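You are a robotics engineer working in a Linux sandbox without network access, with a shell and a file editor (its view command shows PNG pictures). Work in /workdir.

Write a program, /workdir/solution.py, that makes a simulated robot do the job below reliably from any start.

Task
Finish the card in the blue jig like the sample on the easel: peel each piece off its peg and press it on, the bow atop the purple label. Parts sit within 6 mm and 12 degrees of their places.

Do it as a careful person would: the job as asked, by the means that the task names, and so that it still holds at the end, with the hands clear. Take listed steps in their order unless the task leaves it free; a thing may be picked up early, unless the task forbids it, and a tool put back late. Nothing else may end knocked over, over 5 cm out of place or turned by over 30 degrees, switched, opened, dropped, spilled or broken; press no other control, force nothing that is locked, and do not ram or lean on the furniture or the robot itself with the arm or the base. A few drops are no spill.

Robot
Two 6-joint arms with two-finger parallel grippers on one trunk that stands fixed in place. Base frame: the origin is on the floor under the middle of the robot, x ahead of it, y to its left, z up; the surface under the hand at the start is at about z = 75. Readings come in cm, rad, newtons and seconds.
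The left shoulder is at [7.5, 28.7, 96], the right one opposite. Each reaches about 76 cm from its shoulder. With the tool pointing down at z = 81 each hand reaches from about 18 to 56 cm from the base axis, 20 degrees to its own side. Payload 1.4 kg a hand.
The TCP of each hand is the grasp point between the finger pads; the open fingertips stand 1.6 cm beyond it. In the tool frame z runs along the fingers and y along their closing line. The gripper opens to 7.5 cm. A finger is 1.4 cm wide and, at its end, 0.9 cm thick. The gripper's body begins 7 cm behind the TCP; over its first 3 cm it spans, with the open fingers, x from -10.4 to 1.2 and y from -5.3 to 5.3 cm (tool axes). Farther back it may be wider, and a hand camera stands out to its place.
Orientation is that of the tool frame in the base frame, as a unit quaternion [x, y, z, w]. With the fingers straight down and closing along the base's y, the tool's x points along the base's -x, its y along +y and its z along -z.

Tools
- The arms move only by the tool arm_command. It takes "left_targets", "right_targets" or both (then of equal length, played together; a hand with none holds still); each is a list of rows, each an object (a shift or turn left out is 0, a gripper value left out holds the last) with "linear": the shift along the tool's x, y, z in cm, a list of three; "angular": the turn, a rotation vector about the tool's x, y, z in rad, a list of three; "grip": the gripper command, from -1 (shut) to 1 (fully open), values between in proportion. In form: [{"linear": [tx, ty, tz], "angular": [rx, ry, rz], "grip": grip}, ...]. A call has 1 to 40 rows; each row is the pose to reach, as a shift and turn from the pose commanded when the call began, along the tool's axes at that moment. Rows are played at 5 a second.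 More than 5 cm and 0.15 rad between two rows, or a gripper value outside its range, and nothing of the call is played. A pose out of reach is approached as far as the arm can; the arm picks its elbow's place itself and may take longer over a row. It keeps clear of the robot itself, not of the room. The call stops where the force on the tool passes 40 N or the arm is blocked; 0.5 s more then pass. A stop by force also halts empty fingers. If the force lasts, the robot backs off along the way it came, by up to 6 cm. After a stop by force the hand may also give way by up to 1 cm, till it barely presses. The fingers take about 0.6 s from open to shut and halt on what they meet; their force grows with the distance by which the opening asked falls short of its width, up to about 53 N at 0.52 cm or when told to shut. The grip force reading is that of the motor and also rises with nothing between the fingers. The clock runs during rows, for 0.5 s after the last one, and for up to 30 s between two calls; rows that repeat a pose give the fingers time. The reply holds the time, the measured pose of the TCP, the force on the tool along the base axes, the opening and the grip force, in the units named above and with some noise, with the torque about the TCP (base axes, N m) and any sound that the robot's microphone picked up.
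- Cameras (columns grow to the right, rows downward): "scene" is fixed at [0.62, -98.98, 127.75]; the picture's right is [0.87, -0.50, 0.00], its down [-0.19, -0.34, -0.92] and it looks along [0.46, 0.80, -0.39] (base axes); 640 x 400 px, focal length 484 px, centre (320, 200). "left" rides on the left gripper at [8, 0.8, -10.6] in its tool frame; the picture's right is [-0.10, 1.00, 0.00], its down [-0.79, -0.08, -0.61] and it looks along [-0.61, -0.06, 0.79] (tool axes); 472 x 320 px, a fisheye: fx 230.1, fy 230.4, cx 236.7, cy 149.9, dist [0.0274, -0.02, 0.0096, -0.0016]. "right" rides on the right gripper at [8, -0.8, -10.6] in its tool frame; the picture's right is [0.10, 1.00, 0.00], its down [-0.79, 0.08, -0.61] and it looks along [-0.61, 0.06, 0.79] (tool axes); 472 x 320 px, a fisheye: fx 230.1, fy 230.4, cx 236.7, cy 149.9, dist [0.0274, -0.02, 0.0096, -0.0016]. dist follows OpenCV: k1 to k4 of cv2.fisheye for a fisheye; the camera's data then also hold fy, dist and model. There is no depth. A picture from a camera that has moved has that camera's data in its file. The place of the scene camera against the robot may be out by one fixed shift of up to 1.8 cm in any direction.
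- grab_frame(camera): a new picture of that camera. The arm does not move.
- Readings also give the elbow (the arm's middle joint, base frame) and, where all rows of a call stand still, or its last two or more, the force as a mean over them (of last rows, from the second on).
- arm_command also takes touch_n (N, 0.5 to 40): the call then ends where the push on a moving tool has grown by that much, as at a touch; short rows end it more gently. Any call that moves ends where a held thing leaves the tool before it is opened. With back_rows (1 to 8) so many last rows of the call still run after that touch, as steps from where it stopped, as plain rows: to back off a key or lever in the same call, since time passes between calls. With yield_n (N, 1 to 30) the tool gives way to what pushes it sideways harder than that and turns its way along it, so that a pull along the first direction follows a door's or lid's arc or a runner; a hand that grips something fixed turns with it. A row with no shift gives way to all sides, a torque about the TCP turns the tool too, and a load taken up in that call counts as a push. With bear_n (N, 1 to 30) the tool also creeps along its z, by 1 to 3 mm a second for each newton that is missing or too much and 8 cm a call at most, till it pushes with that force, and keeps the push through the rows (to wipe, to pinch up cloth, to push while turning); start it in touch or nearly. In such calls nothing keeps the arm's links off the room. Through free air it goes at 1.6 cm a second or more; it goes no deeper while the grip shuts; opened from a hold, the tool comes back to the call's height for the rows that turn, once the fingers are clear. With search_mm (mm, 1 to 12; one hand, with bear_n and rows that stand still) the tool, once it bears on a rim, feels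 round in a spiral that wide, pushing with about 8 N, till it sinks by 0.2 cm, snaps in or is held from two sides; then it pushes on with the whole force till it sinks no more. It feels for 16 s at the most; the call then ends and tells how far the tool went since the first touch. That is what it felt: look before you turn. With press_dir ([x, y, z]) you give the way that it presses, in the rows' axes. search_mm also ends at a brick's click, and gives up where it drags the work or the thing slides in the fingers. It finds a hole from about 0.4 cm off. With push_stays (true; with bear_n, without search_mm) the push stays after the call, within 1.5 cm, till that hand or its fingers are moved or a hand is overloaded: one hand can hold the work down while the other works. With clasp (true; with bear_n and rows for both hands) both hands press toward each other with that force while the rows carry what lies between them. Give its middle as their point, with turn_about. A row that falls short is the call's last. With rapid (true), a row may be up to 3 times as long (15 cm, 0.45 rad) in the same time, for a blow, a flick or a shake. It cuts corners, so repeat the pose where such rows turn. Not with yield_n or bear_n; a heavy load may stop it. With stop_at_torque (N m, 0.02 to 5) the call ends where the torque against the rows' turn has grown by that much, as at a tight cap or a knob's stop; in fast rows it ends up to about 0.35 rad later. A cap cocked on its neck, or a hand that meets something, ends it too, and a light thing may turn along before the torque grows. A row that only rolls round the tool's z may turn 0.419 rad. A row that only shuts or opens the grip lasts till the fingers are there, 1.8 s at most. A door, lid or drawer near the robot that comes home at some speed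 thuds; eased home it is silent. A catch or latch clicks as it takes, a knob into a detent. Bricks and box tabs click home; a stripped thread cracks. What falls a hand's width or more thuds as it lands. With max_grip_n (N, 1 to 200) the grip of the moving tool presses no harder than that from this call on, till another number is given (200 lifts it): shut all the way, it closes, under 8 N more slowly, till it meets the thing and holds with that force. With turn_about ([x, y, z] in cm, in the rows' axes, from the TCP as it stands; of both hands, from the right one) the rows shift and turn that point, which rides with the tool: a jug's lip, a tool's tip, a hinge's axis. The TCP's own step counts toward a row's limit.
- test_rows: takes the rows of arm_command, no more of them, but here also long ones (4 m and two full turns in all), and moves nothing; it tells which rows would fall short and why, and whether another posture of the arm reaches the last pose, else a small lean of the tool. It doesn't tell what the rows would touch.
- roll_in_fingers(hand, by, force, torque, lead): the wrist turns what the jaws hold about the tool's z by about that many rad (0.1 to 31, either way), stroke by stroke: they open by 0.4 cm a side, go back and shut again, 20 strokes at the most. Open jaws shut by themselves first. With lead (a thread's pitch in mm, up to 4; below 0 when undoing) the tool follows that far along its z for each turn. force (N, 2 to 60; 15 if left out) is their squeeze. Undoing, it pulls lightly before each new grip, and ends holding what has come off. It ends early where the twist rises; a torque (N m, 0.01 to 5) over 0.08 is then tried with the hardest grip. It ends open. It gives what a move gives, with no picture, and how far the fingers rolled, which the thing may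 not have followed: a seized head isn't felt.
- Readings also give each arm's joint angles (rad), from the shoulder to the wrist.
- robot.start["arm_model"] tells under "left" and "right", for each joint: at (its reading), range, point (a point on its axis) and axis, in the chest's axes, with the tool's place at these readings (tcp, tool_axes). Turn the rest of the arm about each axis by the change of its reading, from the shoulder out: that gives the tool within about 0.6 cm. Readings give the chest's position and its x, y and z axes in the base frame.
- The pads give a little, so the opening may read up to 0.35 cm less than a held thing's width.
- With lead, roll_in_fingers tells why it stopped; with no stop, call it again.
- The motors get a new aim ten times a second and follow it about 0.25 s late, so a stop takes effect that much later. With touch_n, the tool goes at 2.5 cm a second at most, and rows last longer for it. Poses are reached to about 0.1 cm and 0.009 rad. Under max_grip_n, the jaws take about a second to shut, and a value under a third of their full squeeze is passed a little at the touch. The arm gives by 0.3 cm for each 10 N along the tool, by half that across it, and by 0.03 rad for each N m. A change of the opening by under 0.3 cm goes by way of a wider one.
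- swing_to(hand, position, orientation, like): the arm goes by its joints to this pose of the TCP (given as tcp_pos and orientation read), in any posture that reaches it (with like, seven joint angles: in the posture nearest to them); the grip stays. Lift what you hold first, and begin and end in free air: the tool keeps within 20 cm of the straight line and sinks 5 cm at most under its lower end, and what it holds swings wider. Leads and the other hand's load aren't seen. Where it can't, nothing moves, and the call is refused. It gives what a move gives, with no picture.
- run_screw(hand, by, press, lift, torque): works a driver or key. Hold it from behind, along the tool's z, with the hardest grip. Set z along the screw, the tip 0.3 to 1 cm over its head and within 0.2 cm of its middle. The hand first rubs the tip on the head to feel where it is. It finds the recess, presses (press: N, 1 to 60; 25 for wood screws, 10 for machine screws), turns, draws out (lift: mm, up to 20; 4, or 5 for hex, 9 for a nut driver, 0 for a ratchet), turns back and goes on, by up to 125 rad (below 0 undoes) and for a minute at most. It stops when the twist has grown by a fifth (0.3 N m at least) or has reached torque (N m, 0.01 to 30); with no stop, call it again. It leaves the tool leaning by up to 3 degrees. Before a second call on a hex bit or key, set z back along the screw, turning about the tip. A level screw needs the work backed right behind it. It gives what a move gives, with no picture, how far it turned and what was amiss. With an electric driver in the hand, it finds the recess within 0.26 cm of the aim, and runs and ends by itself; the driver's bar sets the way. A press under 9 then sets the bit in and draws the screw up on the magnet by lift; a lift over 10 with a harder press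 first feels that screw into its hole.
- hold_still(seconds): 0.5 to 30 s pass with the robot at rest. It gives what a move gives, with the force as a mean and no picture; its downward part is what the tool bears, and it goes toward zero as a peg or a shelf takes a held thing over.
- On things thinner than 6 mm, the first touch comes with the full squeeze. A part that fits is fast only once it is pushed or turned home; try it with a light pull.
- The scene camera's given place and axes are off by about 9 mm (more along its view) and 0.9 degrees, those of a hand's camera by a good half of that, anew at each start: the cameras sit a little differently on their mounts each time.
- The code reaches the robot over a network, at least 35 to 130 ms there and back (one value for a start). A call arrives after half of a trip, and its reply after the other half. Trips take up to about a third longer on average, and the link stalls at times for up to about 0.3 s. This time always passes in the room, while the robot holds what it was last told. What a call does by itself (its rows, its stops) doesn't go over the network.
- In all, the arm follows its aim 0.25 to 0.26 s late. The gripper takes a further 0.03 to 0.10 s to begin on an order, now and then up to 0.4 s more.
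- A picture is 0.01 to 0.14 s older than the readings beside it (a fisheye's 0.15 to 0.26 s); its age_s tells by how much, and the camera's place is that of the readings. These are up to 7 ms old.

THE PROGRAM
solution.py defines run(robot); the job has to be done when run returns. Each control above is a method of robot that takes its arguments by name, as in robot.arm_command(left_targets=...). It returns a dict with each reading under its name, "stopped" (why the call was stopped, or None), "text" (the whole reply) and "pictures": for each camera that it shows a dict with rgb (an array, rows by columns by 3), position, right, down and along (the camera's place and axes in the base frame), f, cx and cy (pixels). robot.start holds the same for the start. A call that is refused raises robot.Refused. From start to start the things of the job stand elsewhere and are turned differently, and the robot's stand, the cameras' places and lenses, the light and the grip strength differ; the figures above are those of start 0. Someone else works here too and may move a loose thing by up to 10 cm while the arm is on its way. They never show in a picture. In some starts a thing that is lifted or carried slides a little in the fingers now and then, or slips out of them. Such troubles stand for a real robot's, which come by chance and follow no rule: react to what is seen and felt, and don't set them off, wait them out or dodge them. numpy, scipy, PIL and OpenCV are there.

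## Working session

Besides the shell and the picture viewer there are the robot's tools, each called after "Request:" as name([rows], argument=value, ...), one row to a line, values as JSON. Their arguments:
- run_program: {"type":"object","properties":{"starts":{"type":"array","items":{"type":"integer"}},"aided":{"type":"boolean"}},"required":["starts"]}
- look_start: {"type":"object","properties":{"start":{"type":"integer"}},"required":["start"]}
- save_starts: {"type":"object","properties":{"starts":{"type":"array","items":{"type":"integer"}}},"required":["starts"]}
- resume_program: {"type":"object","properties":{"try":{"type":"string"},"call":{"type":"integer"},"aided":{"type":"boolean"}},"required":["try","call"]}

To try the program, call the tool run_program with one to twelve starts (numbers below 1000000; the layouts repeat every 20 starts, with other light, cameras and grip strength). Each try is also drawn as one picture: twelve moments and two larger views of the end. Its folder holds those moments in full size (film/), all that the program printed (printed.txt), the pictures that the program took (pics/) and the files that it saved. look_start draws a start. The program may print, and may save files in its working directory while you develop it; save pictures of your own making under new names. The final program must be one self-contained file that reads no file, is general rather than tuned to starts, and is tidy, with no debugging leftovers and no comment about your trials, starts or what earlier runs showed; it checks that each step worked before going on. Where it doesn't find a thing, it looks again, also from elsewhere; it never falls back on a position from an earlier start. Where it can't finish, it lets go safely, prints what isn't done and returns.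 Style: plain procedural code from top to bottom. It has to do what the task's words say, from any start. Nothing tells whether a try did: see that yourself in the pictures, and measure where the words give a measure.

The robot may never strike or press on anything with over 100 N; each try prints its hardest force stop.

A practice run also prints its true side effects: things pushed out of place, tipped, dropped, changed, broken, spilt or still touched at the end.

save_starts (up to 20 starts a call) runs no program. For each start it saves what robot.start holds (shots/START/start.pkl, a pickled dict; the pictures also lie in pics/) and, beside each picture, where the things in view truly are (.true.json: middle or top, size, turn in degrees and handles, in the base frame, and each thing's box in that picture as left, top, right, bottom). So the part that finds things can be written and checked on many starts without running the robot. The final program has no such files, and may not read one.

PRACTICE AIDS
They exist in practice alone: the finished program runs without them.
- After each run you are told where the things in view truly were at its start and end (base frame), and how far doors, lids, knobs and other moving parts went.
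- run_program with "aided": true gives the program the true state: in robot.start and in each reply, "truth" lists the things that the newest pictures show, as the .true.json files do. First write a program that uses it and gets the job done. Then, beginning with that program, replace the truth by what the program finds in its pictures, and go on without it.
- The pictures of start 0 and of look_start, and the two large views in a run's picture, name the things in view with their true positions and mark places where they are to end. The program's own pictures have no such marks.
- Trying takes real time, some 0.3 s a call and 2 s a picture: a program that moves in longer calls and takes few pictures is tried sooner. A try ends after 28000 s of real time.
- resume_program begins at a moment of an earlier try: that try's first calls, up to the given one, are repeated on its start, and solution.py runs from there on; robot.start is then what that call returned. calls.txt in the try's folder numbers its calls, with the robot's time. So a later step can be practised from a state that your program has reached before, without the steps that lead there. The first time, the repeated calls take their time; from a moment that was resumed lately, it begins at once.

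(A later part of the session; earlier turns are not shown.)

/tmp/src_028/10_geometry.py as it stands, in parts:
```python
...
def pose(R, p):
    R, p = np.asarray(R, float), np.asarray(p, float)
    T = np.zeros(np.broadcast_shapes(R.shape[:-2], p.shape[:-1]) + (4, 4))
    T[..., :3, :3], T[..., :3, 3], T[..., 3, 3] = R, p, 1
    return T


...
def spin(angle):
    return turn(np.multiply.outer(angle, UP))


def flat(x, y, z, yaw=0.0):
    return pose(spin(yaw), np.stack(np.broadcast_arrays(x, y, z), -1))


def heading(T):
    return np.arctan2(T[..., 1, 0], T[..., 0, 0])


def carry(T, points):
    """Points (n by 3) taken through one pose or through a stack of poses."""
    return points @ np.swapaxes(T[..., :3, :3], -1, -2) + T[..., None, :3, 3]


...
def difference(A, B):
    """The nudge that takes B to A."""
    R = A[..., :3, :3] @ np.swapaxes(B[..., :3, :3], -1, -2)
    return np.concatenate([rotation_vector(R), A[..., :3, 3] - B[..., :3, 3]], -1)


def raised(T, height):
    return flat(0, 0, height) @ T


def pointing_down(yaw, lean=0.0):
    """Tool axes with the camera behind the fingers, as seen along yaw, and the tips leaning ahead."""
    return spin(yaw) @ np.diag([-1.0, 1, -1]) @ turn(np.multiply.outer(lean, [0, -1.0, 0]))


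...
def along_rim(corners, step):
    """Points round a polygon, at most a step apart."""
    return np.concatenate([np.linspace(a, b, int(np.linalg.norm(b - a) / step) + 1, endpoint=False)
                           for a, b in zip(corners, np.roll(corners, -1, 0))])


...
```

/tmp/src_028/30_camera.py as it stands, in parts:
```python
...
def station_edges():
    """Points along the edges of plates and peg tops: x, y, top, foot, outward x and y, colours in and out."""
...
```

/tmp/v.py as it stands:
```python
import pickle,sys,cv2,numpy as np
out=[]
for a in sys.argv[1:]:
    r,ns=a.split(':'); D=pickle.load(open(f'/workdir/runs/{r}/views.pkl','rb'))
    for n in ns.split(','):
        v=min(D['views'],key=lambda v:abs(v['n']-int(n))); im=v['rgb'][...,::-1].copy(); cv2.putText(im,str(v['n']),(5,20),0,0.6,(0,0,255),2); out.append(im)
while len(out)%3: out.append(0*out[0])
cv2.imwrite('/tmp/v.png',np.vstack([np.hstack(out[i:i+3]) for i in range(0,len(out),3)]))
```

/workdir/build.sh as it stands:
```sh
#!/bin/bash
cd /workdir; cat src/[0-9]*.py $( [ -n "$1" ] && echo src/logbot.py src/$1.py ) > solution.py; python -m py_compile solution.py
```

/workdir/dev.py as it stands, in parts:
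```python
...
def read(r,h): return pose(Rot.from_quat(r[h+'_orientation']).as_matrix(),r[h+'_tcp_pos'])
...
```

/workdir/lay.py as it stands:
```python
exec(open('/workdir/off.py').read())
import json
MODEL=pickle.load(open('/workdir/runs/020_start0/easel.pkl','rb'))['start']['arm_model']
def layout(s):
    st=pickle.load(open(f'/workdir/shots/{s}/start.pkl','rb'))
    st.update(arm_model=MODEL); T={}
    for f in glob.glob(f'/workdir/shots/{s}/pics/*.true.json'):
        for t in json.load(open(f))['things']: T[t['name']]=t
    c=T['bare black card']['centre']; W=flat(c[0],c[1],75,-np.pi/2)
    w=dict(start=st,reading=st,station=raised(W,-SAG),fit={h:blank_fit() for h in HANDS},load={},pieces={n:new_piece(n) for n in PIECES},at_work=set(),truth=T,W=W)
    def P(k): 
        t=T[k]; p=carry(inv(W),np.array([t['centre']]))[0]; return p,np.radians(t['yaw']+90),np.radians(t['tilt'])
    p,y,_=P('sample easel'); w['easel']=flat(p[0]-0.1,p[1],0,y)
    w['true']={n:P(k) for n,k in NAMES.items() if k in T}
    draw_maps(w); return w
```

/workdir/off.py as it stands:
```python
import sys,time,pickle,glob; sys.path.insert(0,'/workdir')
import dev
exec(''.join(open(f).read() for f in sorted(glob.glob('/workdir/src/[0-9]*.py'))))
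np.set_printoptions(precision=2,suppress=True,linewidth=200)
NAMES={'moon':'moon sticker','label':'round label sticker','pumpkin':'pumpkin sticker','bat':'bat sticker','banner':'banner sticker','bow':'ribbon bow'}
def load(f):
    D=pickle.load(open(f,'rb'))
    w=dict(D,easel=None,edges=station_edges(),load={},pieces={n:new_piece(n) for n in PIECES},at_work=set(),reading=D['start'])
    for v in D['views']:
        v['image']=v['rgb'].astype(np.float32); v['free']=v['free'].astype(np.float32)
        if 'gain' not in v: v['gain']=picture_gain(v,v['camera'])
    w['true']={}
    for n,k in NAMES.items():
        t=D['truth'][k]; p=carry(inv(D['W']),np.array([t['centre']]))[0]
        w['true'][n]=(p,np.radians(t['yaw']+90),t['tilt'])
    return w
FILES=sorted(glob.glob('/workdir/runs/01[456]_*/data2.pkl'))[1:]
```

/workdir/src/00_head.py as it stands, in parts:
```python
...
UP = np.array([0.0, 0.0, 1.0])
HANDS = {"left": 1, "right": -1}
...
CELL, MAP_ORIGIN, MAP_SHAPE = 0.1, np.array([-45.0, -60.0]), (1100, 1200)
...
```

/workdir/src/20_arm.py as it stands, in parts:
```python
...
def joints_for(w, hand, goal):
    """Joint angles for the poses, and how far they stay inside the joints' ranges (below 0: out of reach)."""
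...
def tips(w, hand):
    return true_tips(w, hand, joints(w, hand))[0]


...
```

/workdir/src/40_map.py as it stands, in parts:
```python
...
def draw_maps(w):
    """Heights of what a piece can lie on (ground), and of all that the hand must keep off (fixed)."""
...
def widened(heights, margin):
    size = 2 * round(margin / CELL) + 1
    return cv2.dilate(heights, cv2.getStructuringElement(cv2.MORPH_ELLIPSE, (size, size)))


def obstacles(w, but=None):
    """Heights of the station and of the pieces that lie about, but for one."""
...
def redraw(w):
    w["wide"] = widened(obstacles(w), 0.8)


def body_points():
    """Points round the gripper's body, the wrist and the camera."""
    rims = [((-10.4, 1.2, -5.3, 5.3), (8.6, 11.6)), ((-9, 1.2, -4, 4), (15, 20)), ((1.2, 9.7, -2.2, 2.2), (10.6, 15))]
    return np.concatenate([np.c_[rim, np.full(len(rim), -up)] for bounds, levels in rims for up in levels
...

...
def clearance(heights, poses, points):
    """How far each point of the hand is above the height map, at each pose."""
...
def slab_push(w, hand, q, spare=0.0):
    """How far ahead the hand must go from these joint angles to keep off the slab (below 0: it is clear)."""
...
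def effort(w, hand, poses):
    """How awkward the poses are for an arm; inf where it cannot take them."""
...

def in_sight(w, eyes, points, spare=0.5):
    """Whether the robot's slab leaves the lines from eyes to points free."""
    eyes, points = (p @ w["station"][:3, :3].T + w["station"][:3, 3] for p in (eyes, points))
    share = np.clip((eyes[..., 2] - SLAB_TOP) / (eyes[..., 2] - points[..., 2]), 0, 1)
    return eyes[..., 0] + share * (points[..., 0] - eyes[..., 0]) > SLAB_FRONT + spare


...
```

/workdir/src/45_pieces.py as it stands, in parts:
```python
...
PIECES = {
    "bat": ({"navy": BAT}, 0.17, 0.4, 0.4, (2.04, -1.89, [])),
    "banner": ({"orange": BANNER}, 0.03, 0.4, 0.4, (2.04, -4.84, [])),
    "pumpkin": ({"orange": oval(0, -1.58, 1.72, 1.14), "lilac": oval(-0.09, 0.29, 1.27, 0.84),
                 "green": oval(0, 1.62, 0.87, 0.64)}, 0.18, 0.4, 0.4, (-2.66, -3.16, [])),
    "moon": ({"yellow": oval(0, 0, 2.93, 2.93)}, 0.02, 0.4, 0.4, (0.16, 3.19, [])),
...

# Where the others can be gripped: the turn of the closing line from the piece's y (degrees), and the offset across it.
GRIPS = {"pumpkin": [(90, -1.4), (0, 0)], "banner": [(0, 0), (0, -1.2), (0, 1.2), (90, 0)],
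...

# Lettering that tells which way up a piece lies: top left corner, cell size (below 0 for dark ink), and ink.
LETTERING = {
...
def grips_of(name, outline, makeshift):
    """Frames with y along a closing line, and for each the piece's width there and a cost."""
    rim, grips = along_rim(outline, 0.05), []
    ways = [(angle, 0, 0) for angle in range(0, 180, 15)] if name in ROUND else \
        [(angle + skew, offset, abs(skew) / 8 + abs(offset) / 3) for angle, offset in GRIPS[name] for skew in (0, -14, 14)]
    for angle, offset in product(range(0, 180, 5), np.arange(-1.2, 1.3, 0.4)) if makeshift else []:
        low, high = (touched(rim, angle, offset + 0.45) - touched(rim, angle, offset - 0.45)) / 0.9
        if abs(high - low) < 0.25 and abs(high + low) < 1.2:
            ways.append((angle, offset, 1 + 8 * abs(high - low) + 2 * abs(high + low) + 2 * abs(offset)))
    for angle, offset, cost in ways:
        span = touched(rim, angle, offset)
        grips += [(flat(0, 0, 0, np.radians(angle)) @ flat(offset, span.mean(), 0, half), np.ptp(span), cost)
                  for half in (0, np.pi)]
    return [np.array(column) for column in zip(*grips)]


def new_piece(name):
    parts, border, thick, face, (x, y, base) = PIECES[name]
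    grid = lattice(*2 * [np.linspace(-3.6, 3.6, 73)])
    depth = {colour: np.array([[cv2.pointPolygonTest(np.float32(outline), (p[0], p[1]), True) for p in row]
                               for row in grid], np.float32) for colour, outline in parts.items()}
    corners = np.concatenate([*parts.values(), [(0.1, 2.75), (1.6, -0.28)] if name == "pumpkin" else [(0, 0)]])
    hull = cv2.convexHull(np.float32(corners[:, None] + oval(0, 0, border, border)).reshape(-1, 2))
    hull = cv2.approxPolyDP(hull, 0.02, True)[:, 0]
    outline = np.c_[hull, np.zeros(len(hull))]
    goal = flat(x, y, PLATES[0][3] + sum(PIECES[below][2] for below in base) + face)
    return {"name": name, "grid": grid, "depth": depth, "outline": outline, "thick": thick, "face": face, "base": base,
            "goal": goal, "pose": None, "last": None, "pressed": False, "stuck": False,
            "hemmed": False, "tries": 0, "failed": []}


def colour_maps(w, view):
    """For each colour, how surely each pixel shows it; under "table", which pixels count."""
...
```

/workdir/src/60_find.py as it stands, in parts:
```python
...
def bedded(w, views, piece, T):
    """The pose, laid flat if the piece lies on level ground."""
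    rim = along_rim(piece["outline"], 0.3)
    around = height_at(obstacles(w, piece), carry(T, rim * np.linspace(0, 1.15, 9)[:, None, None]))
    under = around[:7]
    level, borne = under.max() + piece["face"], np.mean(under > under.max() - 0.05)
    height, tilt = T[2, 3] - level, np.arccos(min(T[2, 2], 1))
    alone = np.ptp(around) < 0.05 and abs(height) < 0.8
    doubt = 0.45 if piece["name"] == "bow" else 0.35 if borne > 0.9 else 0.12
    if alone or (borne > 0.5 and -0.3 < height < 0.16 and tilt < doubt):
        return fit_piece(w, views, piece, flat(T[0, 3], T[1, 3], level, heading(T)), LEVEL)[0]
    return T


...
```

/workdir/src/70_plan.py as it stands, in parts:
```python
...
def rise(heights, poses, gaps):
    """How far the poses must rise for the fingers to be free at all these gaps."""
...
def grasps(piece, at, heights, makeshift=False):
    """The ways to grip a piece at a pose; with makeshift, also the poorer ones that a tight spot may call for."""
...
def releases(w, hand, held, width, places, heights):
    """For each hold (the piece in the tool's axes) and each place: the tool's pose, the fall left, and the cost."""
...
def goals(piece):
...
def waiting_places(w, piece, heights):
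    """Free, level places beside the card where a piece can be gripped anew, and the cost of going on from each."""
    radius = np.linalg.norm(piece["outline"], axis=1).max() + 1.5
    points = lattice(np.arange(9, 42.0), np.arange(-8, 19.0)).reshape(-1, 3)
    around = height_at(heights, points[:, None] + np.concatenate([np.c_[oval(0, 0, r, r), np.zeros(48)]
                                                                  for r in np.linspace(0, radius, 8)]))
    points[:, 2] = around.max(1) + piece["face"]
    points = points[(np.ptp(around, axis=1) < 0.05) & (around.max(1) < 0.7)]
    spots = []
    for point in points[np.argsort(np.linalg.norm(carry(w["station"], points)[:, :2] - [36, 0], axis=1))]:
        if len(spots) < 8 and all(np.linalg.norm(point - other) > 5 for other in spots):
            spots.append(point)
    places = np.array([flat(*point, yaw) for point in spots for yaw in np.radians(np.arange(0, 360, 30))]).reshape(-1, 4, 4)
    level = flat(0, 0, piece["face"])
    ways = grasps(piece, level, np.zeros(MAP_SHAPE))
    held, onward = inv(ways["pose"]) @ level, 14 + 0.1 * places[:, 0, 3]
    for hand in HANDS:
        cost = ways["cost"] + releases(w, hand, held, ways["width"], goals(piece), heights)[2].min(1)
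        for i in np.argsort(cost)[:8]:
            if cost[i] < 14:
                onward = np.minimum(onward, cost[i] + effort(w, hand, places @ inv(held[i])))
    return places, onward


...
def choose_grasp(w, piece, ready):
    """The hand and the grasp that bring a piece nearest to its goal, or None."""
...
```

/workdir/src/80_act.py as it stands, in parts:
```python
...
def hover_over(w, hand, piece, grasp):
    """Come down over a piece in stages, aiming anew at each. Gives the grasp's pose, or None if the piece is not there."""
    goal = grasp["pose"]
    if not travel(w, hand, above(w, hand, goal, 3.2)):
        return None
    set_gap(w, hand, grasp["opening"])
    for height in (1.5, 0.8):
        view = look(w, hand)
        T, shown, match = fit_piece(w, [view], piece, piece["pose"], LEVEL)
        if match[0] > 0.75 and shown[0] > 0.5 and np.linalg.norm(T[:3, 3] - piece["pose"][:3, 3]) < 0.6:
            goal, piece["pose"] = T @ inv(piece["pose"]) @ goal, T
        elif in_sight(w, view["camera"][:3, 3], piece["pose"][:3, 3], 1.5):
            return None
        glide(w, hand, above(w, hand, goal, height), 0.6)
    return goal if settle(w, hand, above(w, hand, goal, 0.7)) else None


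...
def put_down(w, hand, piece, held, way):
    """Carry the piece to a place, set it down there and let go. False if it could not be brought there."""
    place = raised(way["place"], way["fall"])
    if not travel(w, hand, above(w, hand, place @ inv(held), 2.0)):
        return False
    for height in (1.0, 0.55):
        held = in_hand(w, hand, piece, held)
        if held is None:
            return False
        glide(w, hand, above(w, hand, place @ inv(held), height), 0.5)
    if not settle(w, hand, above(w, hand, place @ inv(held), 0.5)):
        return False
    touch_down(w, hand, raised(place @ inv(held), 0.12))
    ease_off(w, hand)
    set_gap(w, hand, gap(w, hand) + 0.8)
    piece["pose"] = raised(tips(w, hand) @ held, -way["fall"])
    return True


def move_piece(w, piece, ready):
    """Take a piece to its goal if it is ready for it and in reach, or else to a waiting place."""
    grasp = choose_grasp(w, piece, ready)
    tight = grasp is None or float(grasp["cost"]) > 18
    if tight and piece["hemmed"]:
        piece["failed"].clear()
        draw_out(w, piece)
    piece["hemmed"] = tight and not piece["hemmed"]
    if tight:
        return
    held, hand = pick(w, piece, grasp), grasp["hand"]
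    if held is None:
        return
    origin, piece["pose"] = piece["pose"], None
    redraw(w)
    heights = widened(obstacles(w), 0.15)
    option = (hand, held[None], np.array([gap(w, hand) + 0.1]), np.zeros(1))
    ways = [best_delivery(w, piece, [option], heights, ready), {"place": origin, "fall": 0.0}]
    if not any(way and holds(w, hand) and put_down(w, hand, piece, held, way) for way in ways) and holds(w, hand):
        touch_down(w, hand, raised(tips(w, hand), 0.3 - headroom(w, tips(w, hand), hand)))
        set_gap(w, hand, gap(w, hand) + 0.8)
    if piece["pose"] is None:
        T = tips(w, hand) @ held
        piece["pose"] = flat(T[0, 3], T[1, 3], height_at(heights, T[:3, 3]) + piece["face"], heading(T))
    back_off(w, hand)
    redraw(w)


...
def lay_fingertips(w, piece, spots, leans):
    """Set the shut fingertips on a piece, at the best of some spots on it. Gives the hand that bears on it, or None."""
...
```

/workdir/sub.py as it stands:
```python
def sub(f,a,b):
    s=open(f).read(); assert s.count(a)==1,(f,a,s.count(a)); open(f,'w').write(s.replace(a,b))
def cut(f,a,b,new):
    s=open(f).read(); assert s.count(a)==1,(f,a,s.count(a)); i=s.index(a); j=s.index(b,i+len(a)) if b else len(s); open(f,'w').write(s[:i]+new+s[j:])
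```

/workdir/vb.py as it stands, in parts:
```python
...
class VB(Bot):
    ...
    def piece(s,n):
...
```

```bash
cd /workdir; cat > /tmp/p.py <<'EOF'
from sub import *
f='src/70_plan.py'
sub(f,'''    held, onward = inv(ways["pose"]) @ level, 14 + 0.1 * places[:, 0, 3]
''','''    held, onward = inv(ways["pose"]) @ level, 14 + 0.1 * places[:, 0, 3]
''')
sub(f,'''                onward = np.minimum(onward, cost[i] + effort(w, hand, places @ inv(held[i])))
    return places, onward
''','''                poses = places @ inv(held[i])
                cramped = 20 * rise(heights, poses, [ways["opening"][i], ways["width"][i]])
                onward = np.minimum(onward, cost[i] + effort(w, hand, poses) + cramped)
    for earlier in piece["waits"]:
        miss = difference(places, earlier)
        onward += 3 + 10 * ((np.linalg.norm(miss[:, 3:], axis=1) < 3) & (np.abs(miss[:, 2]) < 0.4))
    return places, onward
''')
sub('src/45_pieces.py','''"hemmed": False, "tries": 0, "failed": []}''','''"hemmed": False, "tries": 0, "failed": [], "waits": []}''')
EOF
PYTHONPATH=. python /tmp/p.py
cat > /tmp/t1.py <<'EOF'
exec(open('/workdir/lay.py').read())
D=pickle.load(open('runs/033_start17/views.pkl','rb'))
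w=dict(D,edges=station_edges(),load={},pieces={n:new_piece(n) for n in PIECES},at_work=set(),reading=D['start'])
draw_maps(w)
P=w['pieces']
for n in('bat','banner'): P[n]['pose']=P[n]['goal']; P[n]['pressed']=True
P['moon']['pose']=flat(22.94,12.3,0.4); P['label']['pose']=flat(27.7,-9.3,0.6)
def show(T): return '(%.2f %.2f %.2f y%.0f t%.0f)'%(*T[:3,3],np.degrees(heading(T)),np.degrees(np.arccos(min(1,abs(T[2,2])))))
p=P['pumpkin']; p['pose']=flat(18,0,1.0,np.radians(-30)); redraw(w)
heights=widened(obstacles(w,p),0.15)
level=flat(0,0,p['face']); ways=grasps(p,level,np.zeros(MAP_SHAPE)); held=inv(ways['pose'])@level
for hand in HANDS:
    poses,fall,c=releases(w,hand,held,ways['width'],goals(p),heights)
    cost=ways['cost']+c.min(1)
    for i in np.argsort(cost)[:14]: print(hand,'%.1f'%cost[i],'grip %.1f'%ways['cost'][i],'w %.1f/%.1f'%(ways['width'][i],ways['opening'][i]),'fall %.2f'%fall[i,0],show(poses[i,0]),'lean %.0f'%np.degrees(np.arcsin(-poses[i,0][2,0])))
g=choose_grasp(w,p,True); print(g['hand'],g['cost'],g['final'],show(g['pose']),show(g['place']))
EOF
python /tmp/t1.py
```

```text
left 2.9 grip 2.2 w 5.7/7.0 fall 0.00 (-2.65 -3.20 0.84 y-166 t0) lean -0
left 3.9 grip 3.2 w 5.7/6.4 fall 0.00 (-2.65 -3.20 0.84 y-166 t0) lean -0
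left 4.3 grip 3.8 w 5.7/7.0 fall 0.00 (-2.86 -3.25 0.96 y-166 t10) lean -10
left 4.6 grip 3.5 w 5.8/7.1 fall 0.00 (-3.08 -3.15 1.08 y180 t20) lean -20
left 5.3 grip 4.8 w 5.7/6.4 fall 0.00 (-2.86 -3.25 0.96 y-166 t10) lean -10
left 5.4 grip 3.8 w 5.7/7.0 fall 0.00 (-2.44 -3.15 0.96 y-166 t10) lean 10
left 5.6 grip 4.5 w 5.8/6.5 fall 0.00 (-3.08 -3.15 1.08 y180 t20) lean -20
left 6.1 grip 5.2 w 5.7/7.0 fall 0.14 (-3.06 -3.30 1.22 y-166 t20) lean -20
left 6.4 grip 4.8 w 5.7/6.4 fall 0.00 (-2.44 -3.15 0.96 y-166 t10) lean 10
left 7.1 grip 6.2 w 5.7/6.4 fall 0.14 (-3.06 -3.30 1.22 y-166 t20) lean -20
left 96.8 grip 5.7 w 3.9/5.2 fall 4.24 (-2.71 -4.18 5.33 y-76 t20) lean 20
left 97.8 grip 6.7 w 3.9/4.6 fall 4.24 (-2.71 -4.18 5.33 y-76 t20) lean 20
left 148.3 grip 4.3 w 3.9/5.2 fall 6.50 (-2.66 -4.38 7.46 y-76 t10) lean 10
left 149.3 grip 5.3 w 3.9/4.6 fall 6.50 (-2.66 -4.38 7.46 y-76 t10) lean 10
right 9.7 grip 5.7 w 3.8/5.1 fall 0.40 (-2.55 -4.20 1.48 y-104 t20) lean 20
right 10.7 grip 6.7 w 3.8/4.5 fall 0.40 (-2.55 -4.20 1.48 y-104 t20) lean 20
right 96.9 grip 5.7 w 3.9/5.2 fall 4.24 (-2.71 -4.18 5.33 y-76 t20) lean 20
right 97.9 grip 6.7 w 3.9/4.6 fall 4.24 (-2.71 -4.18 5.33 y-76 t20) lean 20
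right 98.3 grip 5.2 w 5.8/7.1 fall 4.30 (-3.07 -3.07 5.38 y-14 t20) lean 20
right 99.3 grip 6.2 w 5.8/6.5 fall 4.30 (-3.07 -3.07 5.38 y-14 t20) lean 20
right 104.7 grip 8.0 w 5.7/7.0 fall 4.48 (-3.03 -3.30 5.67 y14 t30) lean 30
right 105.7 grip 9.0 w 5.7/6.4 fall 4.48 (-3.03 -3.30 5.67 y14 t30) lean 30
right 149.5 grip 4.3 w 3.9/5.2 fall 6.50 (-2.66 -4.38 7.46 y-76 t10) lean 10
right 150.5 grip 5.3 w 3.9/4.6 fall 6.50 (-2.66 -4.38 7.46 y-76 t10) lean 10
right 154.3 grip 5.2 w 5.7/7.0 fall 6.65 (-3.06 -3.30 7.74 y14 t20) lean 20
right 155.3 grip 6.2 w 5.7/6.4 fall 6.65 (-3.06 -3.30 7.74 y14 t20) lean 20
right 161.7 grip 3.5 w 5.8/7.1 fall 7.04 (-3.08 -3.15 8.12 y-0 t20) lean 20
right 162.7 grip 4.5 w 5.8/6.5 fall 7.04 (-3.08 -3.15 8.12 y-0 t20) lean 20
left 3.999703344110294 True (17.99 -0.04 0.64 y164 t0) (-2.66 -3.16 1.20 y0 t0)
```

```bash
cd /workdir; sed -n 255,278p runs/033_start17/log.txt | cut -c1-170; python /tmp/v.py 033_start17:213,216,228
```

```text
GRASP pumpkin ready True left cost 4.0 final 1 fall 0.00 w 5.7/6.4 lean 0 (17.92 -0.05 0.64 y163 t0)
    #210 r n18 [-20.4  -27.21 -12.99] -> (49.17 5.55 22.39 y-90 t0) F [-4  1 -1] gap 7.49 0.1  
    #211 l n23 [  4.27 -44.59  19.15] -> (17.98 -0.37 3.64 y164 t0) F [-2  5  0] gap 7.48 0.2  
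    #212 l n2 [] max_g=200 -> (17.94 -0.39 3.59 y164 t0) F [ 0 -1  0] gap 6.42 0.0  
   look #214 l agree 269/124 (17.64 -0.29 3.32 y163 t1) rest [ 0.57 -0.31 -0.19  0.07  0.11 -0.22]
   fit pumpkin (17.94 -0.00 1.00 y-31 t0) [1.] [0.95]
    #215 l n4 [-0.18  0.34  1.17] -> (17.94 0.19 2.30 y163 t0) F [ 2 -4  0] gap 6.42 0.1  
   look #217 l agree 232/115 (17.86 0.17 2.30 y163 t0) rest [ 0.62 -0.31 -0.19  0.04  0.11 -0.18]
   fit pumpkin (17.94 -0.01 1.00 y-31 t0) [1.] [0.94]
    #218 l n3 [-0.11 -0.18  0.86] -> (17.97 -0.01 1.43 y163 t0) F [ 0 -1  0] gap 6.42 0.0  
  hover (17.93 -0.05 0.64 y163 t0) (17.94 -0.01 1.00 y-31 t0) true(18.0 0.0 0.8 y-31 t0)
    #219 l n6 [ 0.04 -0.04  0.89] -> (17.96 0.06 0.67 y163 t0) F [ 1 -1  2] gap 6.42 0.1  
    #220 l n3 [ 0.   -0.12  0.28] -> (18.00 -0.10 0.62 y163 t0) F [ 2 -5  6] gap 6.39 0.1  
  touch -0.02
    #221 l n2 [-0.  -0.  -0.2] -> (17.92 -0.05 0.63 y163 t0) F [-2  3  4] gap 6.38 0.1  
    #222 l n2 [-0.   -0.   -0.11] -> (17.98 -0.12 0.66 y163 t0) F [ 1 -4  2] gap 6.39 0.0  
    #223 l n2 [] max_g=7.5 -> (17.84 -0.22 0.60 y163 t0) F [0 0 1] gap 0.01 34.2  
    #224 l n7 [-0.04 -0.05 -3.2 ] -> (17.92 -0.08 3.58 y163 t0) F [ 0 -1 -1] gap 0.01 34.5  
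    #225 l n2 [] max_g=200 -> (17.92 -0.18 3.59 y163 t0) F [-1  2 -1] gap 7.51 0.1  
PICK pumpkin FAILED #225
    #226 l n20 [ 0.81  4.31 -2.34] -> (18.80 4.22 5.89 y-90 t0) F [-1  1 -1] gap 7.51 0.1  
   look #228 l agree 361/159 (18.66 4.21 5.82 y-90 t0) rest [ 0.27  0.24 -0.15 -0.01  0.1  -0.06]
    #229 l n22 [ 6.51 -1.81 -0.37] -> (20.16 -2.34 6.52 y150 t10) F [ 4 -7 -1] gap 7.51 0.1  
   look #231 l agree 274/125 (19.93 -2.24 6.23 y150 t9) rest [ 0.57 -0.36  0.09  0.11  0.2  -0.25]
```

View /tmp/v.png

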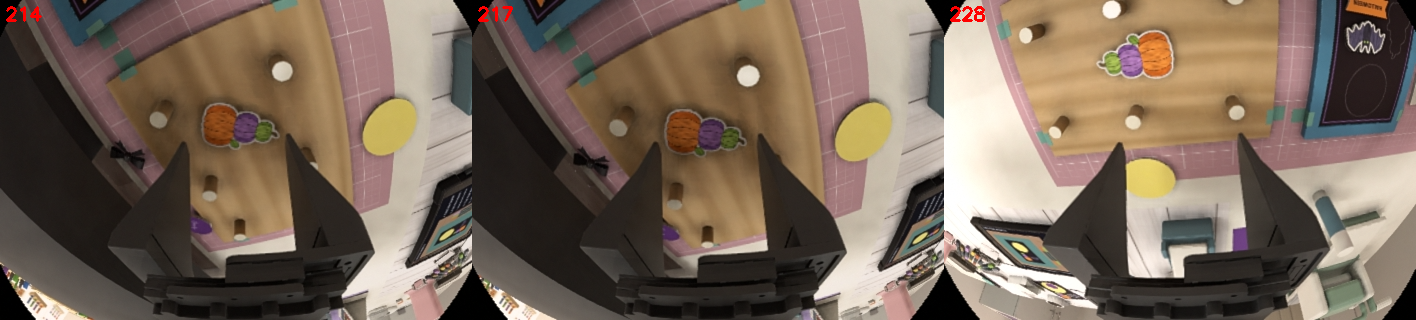

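```bash
cd /workdir; cat > /tmp/p.py <<'EOF'
from sub import *
f='src/45_pieces.py'
cut(f,'# Where the others can be gripped','# Lettering that','''# Where the others can be gripped: the turn of the closing line from the piece's y (degrees), a point on it, and a cost.
GRIPS = {"pumpkin": [(90, 0, -1.4, 0.4), (0, 0.05, 1.4, 0.6)], "bat": [(90, 0, -0.1, 0), (0, 0, 0, 0)],
         "banner": [(0, 0, 0, 0), (0, -1.2, 0, 0.4), (0, 1.2, 0, 0.4), (90, 0, 0, 0)],
         "bow": [(90, 0, 0.2, 0), (0, 0, 0, 5)]}

''')
sub(f,'''        [(angle + skew, offset, abs(skew) / 8 + abs(offset) / 3) for angle, offset in GRIPS[name] for skew in (0, -14, 14)]
''','''        [(angle + skew, spin(np.radians(angle + skew))[:2, 0] @ (x, y), cost + (skew / 9) ** 2)
         for angle, x, y, cost in GRIPS[name] for skew in (0, -7, 7, -14, 14)]
''')
sub('src/80_act.py','''    origin, piece["pose"] = piece["pose"], None
''','''    origin, piece["pose"] = piece["pose"], None
''')
EOF
PYTHONPATH=. python /tmp/p.py
cat > /tmp/t2.py <<'EOF'
exec(open('/workdir/lay.py').read())
D=pickle.load(open('runs/033_start17/views.pkl','rb'))
w=dict(D,edges=station_edges(),load={},pieces={n:new_piece(n) for n in PIECES},at_work=set(),reading=D['start'])
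draw_maps(w)
P=w['pieces']
def show(T): return '(%.2f %.2f %.2f y%.0f t%.0f)'%(*T[:3,3],np.degrees(heading(T)),np.degrees(np.arccos(min(1,abs(T[2,2])))))
piece=P['bow']; piece['pose']=flat(16.8,-10.35,0.28,np.radians(-141)); redraw(w)
rim = along_rim(piece["outline"], 1.2)
spots=np.concatenate([0 * rim[:1], 0.35 * rim, 0.7 * rim]); leans=np.radians(np.arange(-24, 33, 4))
index, yaw, lean = (a.ravel() for a in np.meshgrid(np.arange(len(spots)), np.radians(np.arange(0, 360, 15)), leans))
R, top = pointing_down(yaw, lean), carry(piece["pose"], spots + (piece["thick"] - piece["face"]) * UP)
poses = pose(R, top[index] - 0.6 * np.clip(lean / 0.2, -1, 1)[:, None] * R[:, :, 0])
r=rise(widened(w["fixed"], 0.15), poses, [0.1])
for hand in HANDS:
    q,room=joints_for(w,hand,poses); push=slab_push(w,hand,q); body=clearance(w["wide"], poses, body_points()).min(-1)
    ok=(room>0)
    bad=np.maximum(0,push)+r+np.maximum(0,.4-body)+9*~ok
    for i in np.argsort(bad)[:8]: print(hand,show(poses[i]),'yaw %.0f lean %.0f'%(np.degrees(yaw[i]),np.degrees(lean[i])),'room %.2f push %.2f rise %.2f body %.1f'%(room[i],push[i],r[i],body[i]),spots[index[i]])
print(w['station'])
EOF
python /tmp/t2.py
```

```text
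left (16.96 -9.86 1.04 y-90 t24) yaw 90 lean -24 room 0.53 push 0.16 rise 0.00 body 2.1 [-0.77 -0.71  0.  ]
left (17.41 -9.91 1.04 y-90 t24) yaw 90 lean -24 room 0.52 push 0.22 rise 0.00 body 2.1 [-1.1  -0.38  0.  ]
left (16.96 -9.88 1.01 y-90 t20) yaw 90 lean -20 room 0.58 push 0.38 rise 0.00 body 3.0 [-0.77 -0.71  0.  ]
left (17.69 -10.11 1.04 y-90 t24) yaw 90 lean -24 room 0.52 push 0.42 rise 0.00 body 2.1 [-1.19 -0.05  0.  ]
left (17.41 -9.93 1.01 y-90 t20) yaw 90 lean -20 room 0.57 push 0.43 rise 0.00 body 3.0 [-1.1  -0.38  0.  ]
left (16.96 -9.89 0.97 y-90 t16) yaw 90 lean -16 room 0.63 push 0.58 rise 0.00 body 5.4 [-0.77 -0.71  0.  ]
left (17.69 -10.12 1.01 y-90 t20) yaw 90 lean -20 room 0.57 push 0.63 rise 0.00 body 4.9 [-1.19 -0.05  0.  ]
left (17.41 -9.94 0.97 y-90 t16) yaw 90 lean -16 room 0.62 push 0.64 rise 0.00 body 5.4 [-1.1  -0.38  0.  ]
right (16.96 -9.86 1.04 y-90 t24) yaw 90 lean -24 room 0.58 push 0.49 rise 0.00 body 2.1 [-0.77 -0.71  0.  ]
right (17.41 -9.91 1.04 y-90 t24) yaw 90 lean -24 room 0.57 push 0.55 rise 0.00 body 2.1 [-1.1  -0.38  0.  ]
right (17.69 -10.11 1.04 y-90 t24) yaw 90 lean -24 room 0.55 push 0.75 rise 0.00 body 2.1 [-1.19 -0.05  0.  ]
right (16.96 -9.88 1.01 y-90 t20) yaw 90 lean -20 room 0.53 push 0.76 rise 0.00 body 3.0 [-0.77 -0.71  0.  ]
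right (17.41 -9.93 1.01 y-90 t20) yaw 90 lean -20 room 0.51 push 0.82 rise 0.00 body 3.0 [-1.1  -0.38  0.  ]
right (17.69 -10.12 1.01 y-90 t20) yaw 90 lean -20 room 0.50 push 1.02 rise 0.00 body 4.9 [-1.19 -0.05  0.  ]
right (16.96 -9.89 0.97 y-90 t16) yaw 90 lean -16 room 0.48 push 1.02 rise 0.00 body 5.4 [-0.77 -0.71  0.  ]
right (16.88 -10.38 1.04 y-90 t24) yaw 90 lean -24 room 0.57 push 1.02 rise 0.00 body 2.1 [-0.39 -0.35  0.  ]
[[-0.    1.    0.   26.43]
 [-1.   -0.    0.   11.16]
 [ 0.    0.    1.   74.6 ]
 [ 0.    0.    0.    1.  ]]
```

```bash
cd /workdir; grep -nE '^(MEASURE|PICK|PUT|GRASP) banner|fit banner|hover' runs/033_start19/log.txt | sed -n '4,48p' | cut -c1-150
```

```text
206:MEASURE banner try 1 True (21.71 8.34 0.85 y-9 t27) true(21.7 8.3 0.7 y-9 t25) miss 23.68 29 #178
207:GRASP banner ready True right cost 7.3 final 0 fall 0.29 w 5.0/6.3 lean 9 (21.74 8.38 0.58 y-98 t11)
212:   fit banner (21.72 8.34 0.85 y-9 t27) [1.] [0.96]
215:   fit banner (21.72 8.36 0.84 y-9 t27) [1.] [0.94]
218:  hover (21.75 8.39 0.57 y-99 t11) (21.72 8.36 0.84 y-9 t27) true(21.7 8.3 0.7 y-9 t25)
227:   fit banner (21.63 8.73 2.76 y-10 t28) [0.81] [0.86]
229:PICK banner ok #196
233:   fit banner (17.08 13.97 2.67 y59 t1) [0.81] [0.84]
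237:   fit banner (16.94 13.95 1.84 y59 t1) [0.81] [0.85]
243:PUT banner ok (16.85 14.04 0.55 y60 t0) #205
248:   fit banner (17.25 13.95 0.40 y63 t0) [1.] [0.99]
251:MEASURE banner try 2 True (17.27 13.93 0.40 y63 t0) true(17.3 14.0 0.2 y63 t0) miss 24.19 63 #213
252:GRASP banner ready True right cost 3.7 final 1 fall 0.00 w 5.2/5.9 lean 0 (17.27 13.93 0.04 y-13 t0)
256:   fit banner (17.29 13.95 0.40 y62 t0) [1.] [0.99]
259:   fit banner (17.30 13.95 0.40 y63 t0) [1.] [0.99]
265:  hover (17.30 13.95 0.04 y-13 t0) (17.30 13.95 0.40 y63 t0) true(17.3 14.0 0.2 y63 t0)
275:   fit banner (17.25 14.03 2.22 y62 t1) [0.9] [0.99]
277:PICK banner ok #234
281:   fit banner (2.30 -4.93 3.12 y0 t1) [0.9] [0.99]
285:   fit banner (2.01 -4.77 2.27 y0 t0) [0.89] [0.75]
291:PUT banner ok (1.71 -4.79 1.25 y-0 t1) #243
296:   fit banner (1.74 -4.82 1.20 y-0 t0) [1.] [0.98]
299:   fit banner (1.74 -4.82 1.20 y-0 t0) [1.] [0.98]
308:MEASURE banner try 3 True (0.67 -4.83 2.79 y-0 t0) true(1.8 -4.8 1.0 y0 t0) miss 2.10 1 #260
309:GRASP banner ready True left cost 1.2 final 1 fall 0.24 w 5.0/6.3 lean 0 (0.67 -4.83 2.19 y-90 t0)
314:   fit banner (1.49 -5.64 2.80 y-1 t0) [1.] [0.94]
315:  hover None (0.67 -4.83 2.79 y-0 t0) true(1.8 -4.8 1.0 y0 t0)
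318:PICK banner FAILED #267
325:MEASURE banner try 4 True (1.71 -4.82 1.20 y-0 t0) true(1.8 -4.8 1.0 y0 t0) miss 0.33 0 #276
326:GRASP banner ready True left cost 0.7 final 1 fall 0.00 w 5.0/6.3 lean 0 (1.71 -4.82 0.84 y-90 t0)
330:   fit banner (1.72 -4.83 1.20 y-0 t0) [1.] [0.74]
331:  hover None (1.71 -4.82 1.20 y-0 t0) true(1.8 -4.8 1.0 y0 t0)
334:PICK banner FAILED #282
337:   fit banner (1.73 -4.83 1.20 y-0 t0) [1.] [0.99]
340:   fit banner (1.73 -4.83 1.20 y-0 t0) [1.] [0.99]
343:MEASURE banner try 5 True (1.73 -4.83 1.20 y-0 t0) true(1.8 -4.8 1.0 y0 t0) miss 0.31 0 #291
344:GRASP banner ready True right cost 1.3 final 1 fall 0.00 w 5.0/6.3 lean 0 (1.73 -4.83 0.84 y-90 t0)
349:   fit banner (1.72 -4.87 1.20 y-0 t0) [1.] [0.98]
352:   fit banner (1.72 -4.87 1.20 y-0 t0) [1.] [0.75]
356:  hover (1.72 -4.87 0.84 y-90 t0) (1.72 -4.87 1.20 y-0 t0) true(1.8 -4.8 1.0 y0 t0)
366:   fit banner (1.81 -4.90 3.26 y-1 t1) [0.81] [0.99]
368:PICK banner ok #311
372:   fit banner (1.99 -4.82 3.47 y-0 t1) [0.81] [0.99]
376:   fit banner (2.04 -4.88 2.36 y0 t0) [0.8] [0.68]
382:PUT banner ok (2.07 -4.80 1.16 y-0 t0) #320
```

```bash
cd /workdir; cat > /tmp/cm.py <<'EOF'
# usage: cm.py RUN colour n,n,n  -> picture + colour map
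exec(open('/workdir/off.py').read())
r,col,ns=sys.argv[1:4]
D=pickle.load(open(f'/workdir/runs/{r}/views.pkl','rb'))
w=dict(D,edges=station_edges())
top,bot=[],[]
for n in ns.split(','):
    v=min(D['views'],key=lambda v:abs(v['n']-int(n))); v['image']=v['rgb'].astype(np.float32); v['free']=v['free'].astype(np.float32)
    m=colour_maps(w,v); im=v['rgb'][...,::-1].copy(); cv2.putText(im,str(v['n']),(5,20),0,0.6,(0,0,255),2)
    print(v['n'],'gain',v['gain'],v['agree'])
    top.append(im); bot.append(np.uint8(255*np.dstack([m['wood'],m['yellow'] if col!='yellow' else m['white'],m[col]]).clip(0,1)))
cv2.imwrite('/tmp/v.png',np.vstack([np.hstack(top),np.hstack(bot)]))
EOF
python /tmp/cm.py 033_start19 orange 257,260,280
```

```text
254 gain [0.92 0.96 1.02] 237
260 gain [0.83 0.84 0.88] 373
280 gain [1.14 1.16 1.21] 257
```

View /tmp/v.png

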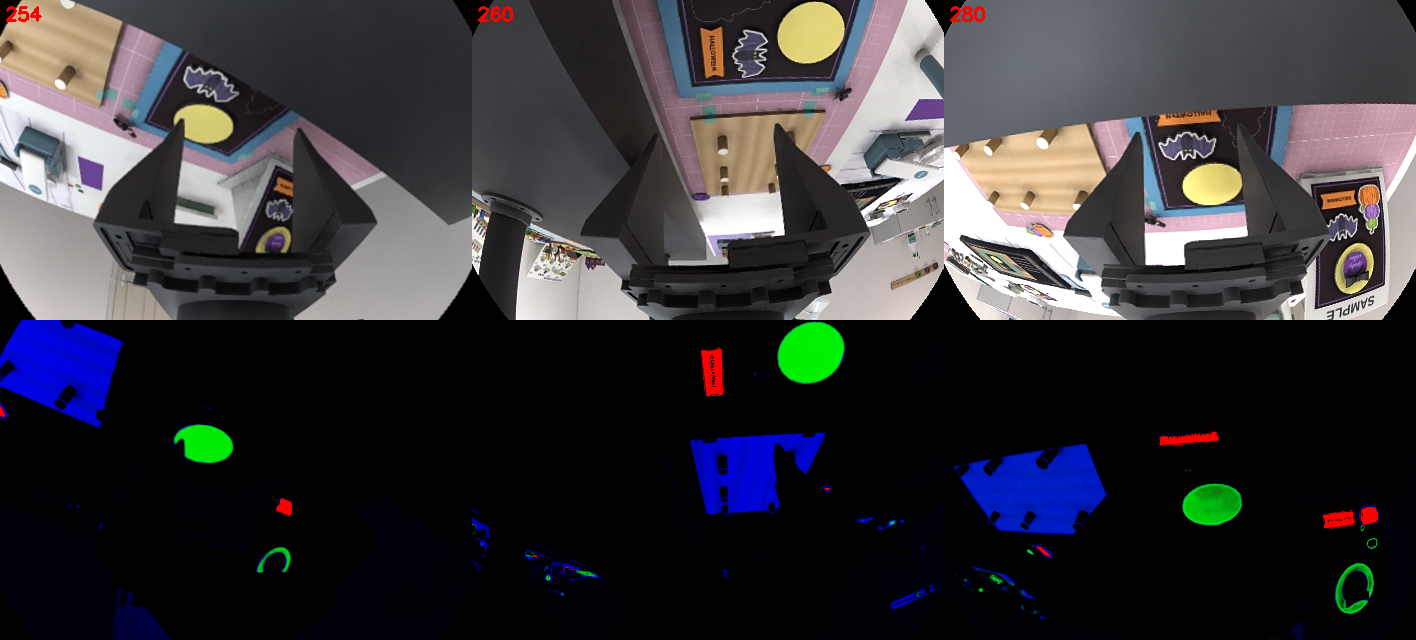

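```bash
cd /workdir; cat > /tmp/p.py <<'EOF'
from sub import *
sub('src/40_map.py','def in_sight(w, eyes, points, spare=0.5):','def in_sight(w, eyes, points, spare=1.5):')
f='src/80_act.py'
sub(f,'piece["pose"][:3, 3], 1.5):','piece["pose"][:3, 3], 2.5):')
sub(f,'''    rim = along_rim(piece["outline"], 1.2)
    hand = lay_fingertips(w, piece, np.concatenate([0 * rim[:1], 0.35 * rim, 0.7 * rim]), np.radians(np.arange(-24, 25, 8)))
''','''    spots = piece["grid"][np.max([*piece["depth"].values()], 0) > 0.15]
    hand = lay_fingertips(w, piece, spots[::len(spots) // 40], np.radians([-28, -24, -16, -8, 0, 10, 20]))
''')
sub(f,'''    piece["pose"] = raised(tips(w, hand) @ held, -way["fall"])
''','''    piece["pose"] = raised(tips(w, hand) @ held, -way["fall"])
    piece["waits"] += [place] * (not way["final"])
''')
sub(f,'{"place": origin, "fall": 0.0}]','{"place": origin, "fall": 0.0, "final": False}]')
f='src/60_find.py'
sub(f,'if alone or (borne','if alone or height > 1.0 or (borne')
EOF
PYTHONPATH=. python /tmp/p.py; python /tmp/t1.py | tail -1
cat >> /tmp/t2.py <<'EOF'
print()
spots = piece["grid"][np.max([*piece["depth"].values()], 0) > 0.15]; spots=spots[::len(spots)//40]; leans=np.radians([-28, -24, -16, -8, 0, 10, 20])
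index, yaw, lean = (a.ravel() for a in np.meshgrid(np.arange(len(spots)), np.radians(np.arange(0, 360, 15)), leans))
R, top = pointing_down(yaw, lean), carry(piece["pose"], spots + (piece["thick"] - piece["face"]) * UP)
poses = pose(R, top[index] - 0.6 * np.clip(lean / 0.2, -1, 1)[:, None] * R[:, :, 0])
cost = 6 * np.abs(lean) + 2 * np.linalg.norm(spots[index], axis=1) + 20 * rise(widened(w["fixed"], 0.15), poses, [0.1])
t=time.time()
for hand in HANDS:
    c=cost+effort(w,hand,poses)
    for i in np.argsort(c)[:4]: print(hand,show(poses[i]),'%.1f'%c[i],spots[index[i]])
print(time.time()-t)
EOF
python /tmp/t2.py | tail -9
```

```text
left 5.243468047157951 True (18.36 -0.14 0.64 y164 t0) (-2.66 -3.16 1.20 y0 t0)
left (17.20 -9.78 1.08 y-90 t28) 6.9 [-1.  -0.6  0. ]
left (16.98 -11.52 0.89 y165 t10) inf [0.9 0.6 0. ]
left (17.02 -11.53 1.01 y165 t20) inf [0.9 0.6 0. ]
left (15.66 -11.50 1.08 y165 t28) inf [1.3 0.6 0. ]
right (16.67 -9.25 1.08 y180 t28) inf [-1.  -0.6  0. ]
right (16.65 -9.25 1.04 y180 t24) inf [-1.  -0.6  0. ]
right (16.62 -9.25 0.97 y180 t16) inf [-1.  -0.6  0. ]
right (16.78 -9.25 0.86 y180 t8) inf [-1.  -0.6  0. ]
2.748204231262207
```

```bash
cd /workdir; ./build.sh dev
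```

```text
(no output)
```

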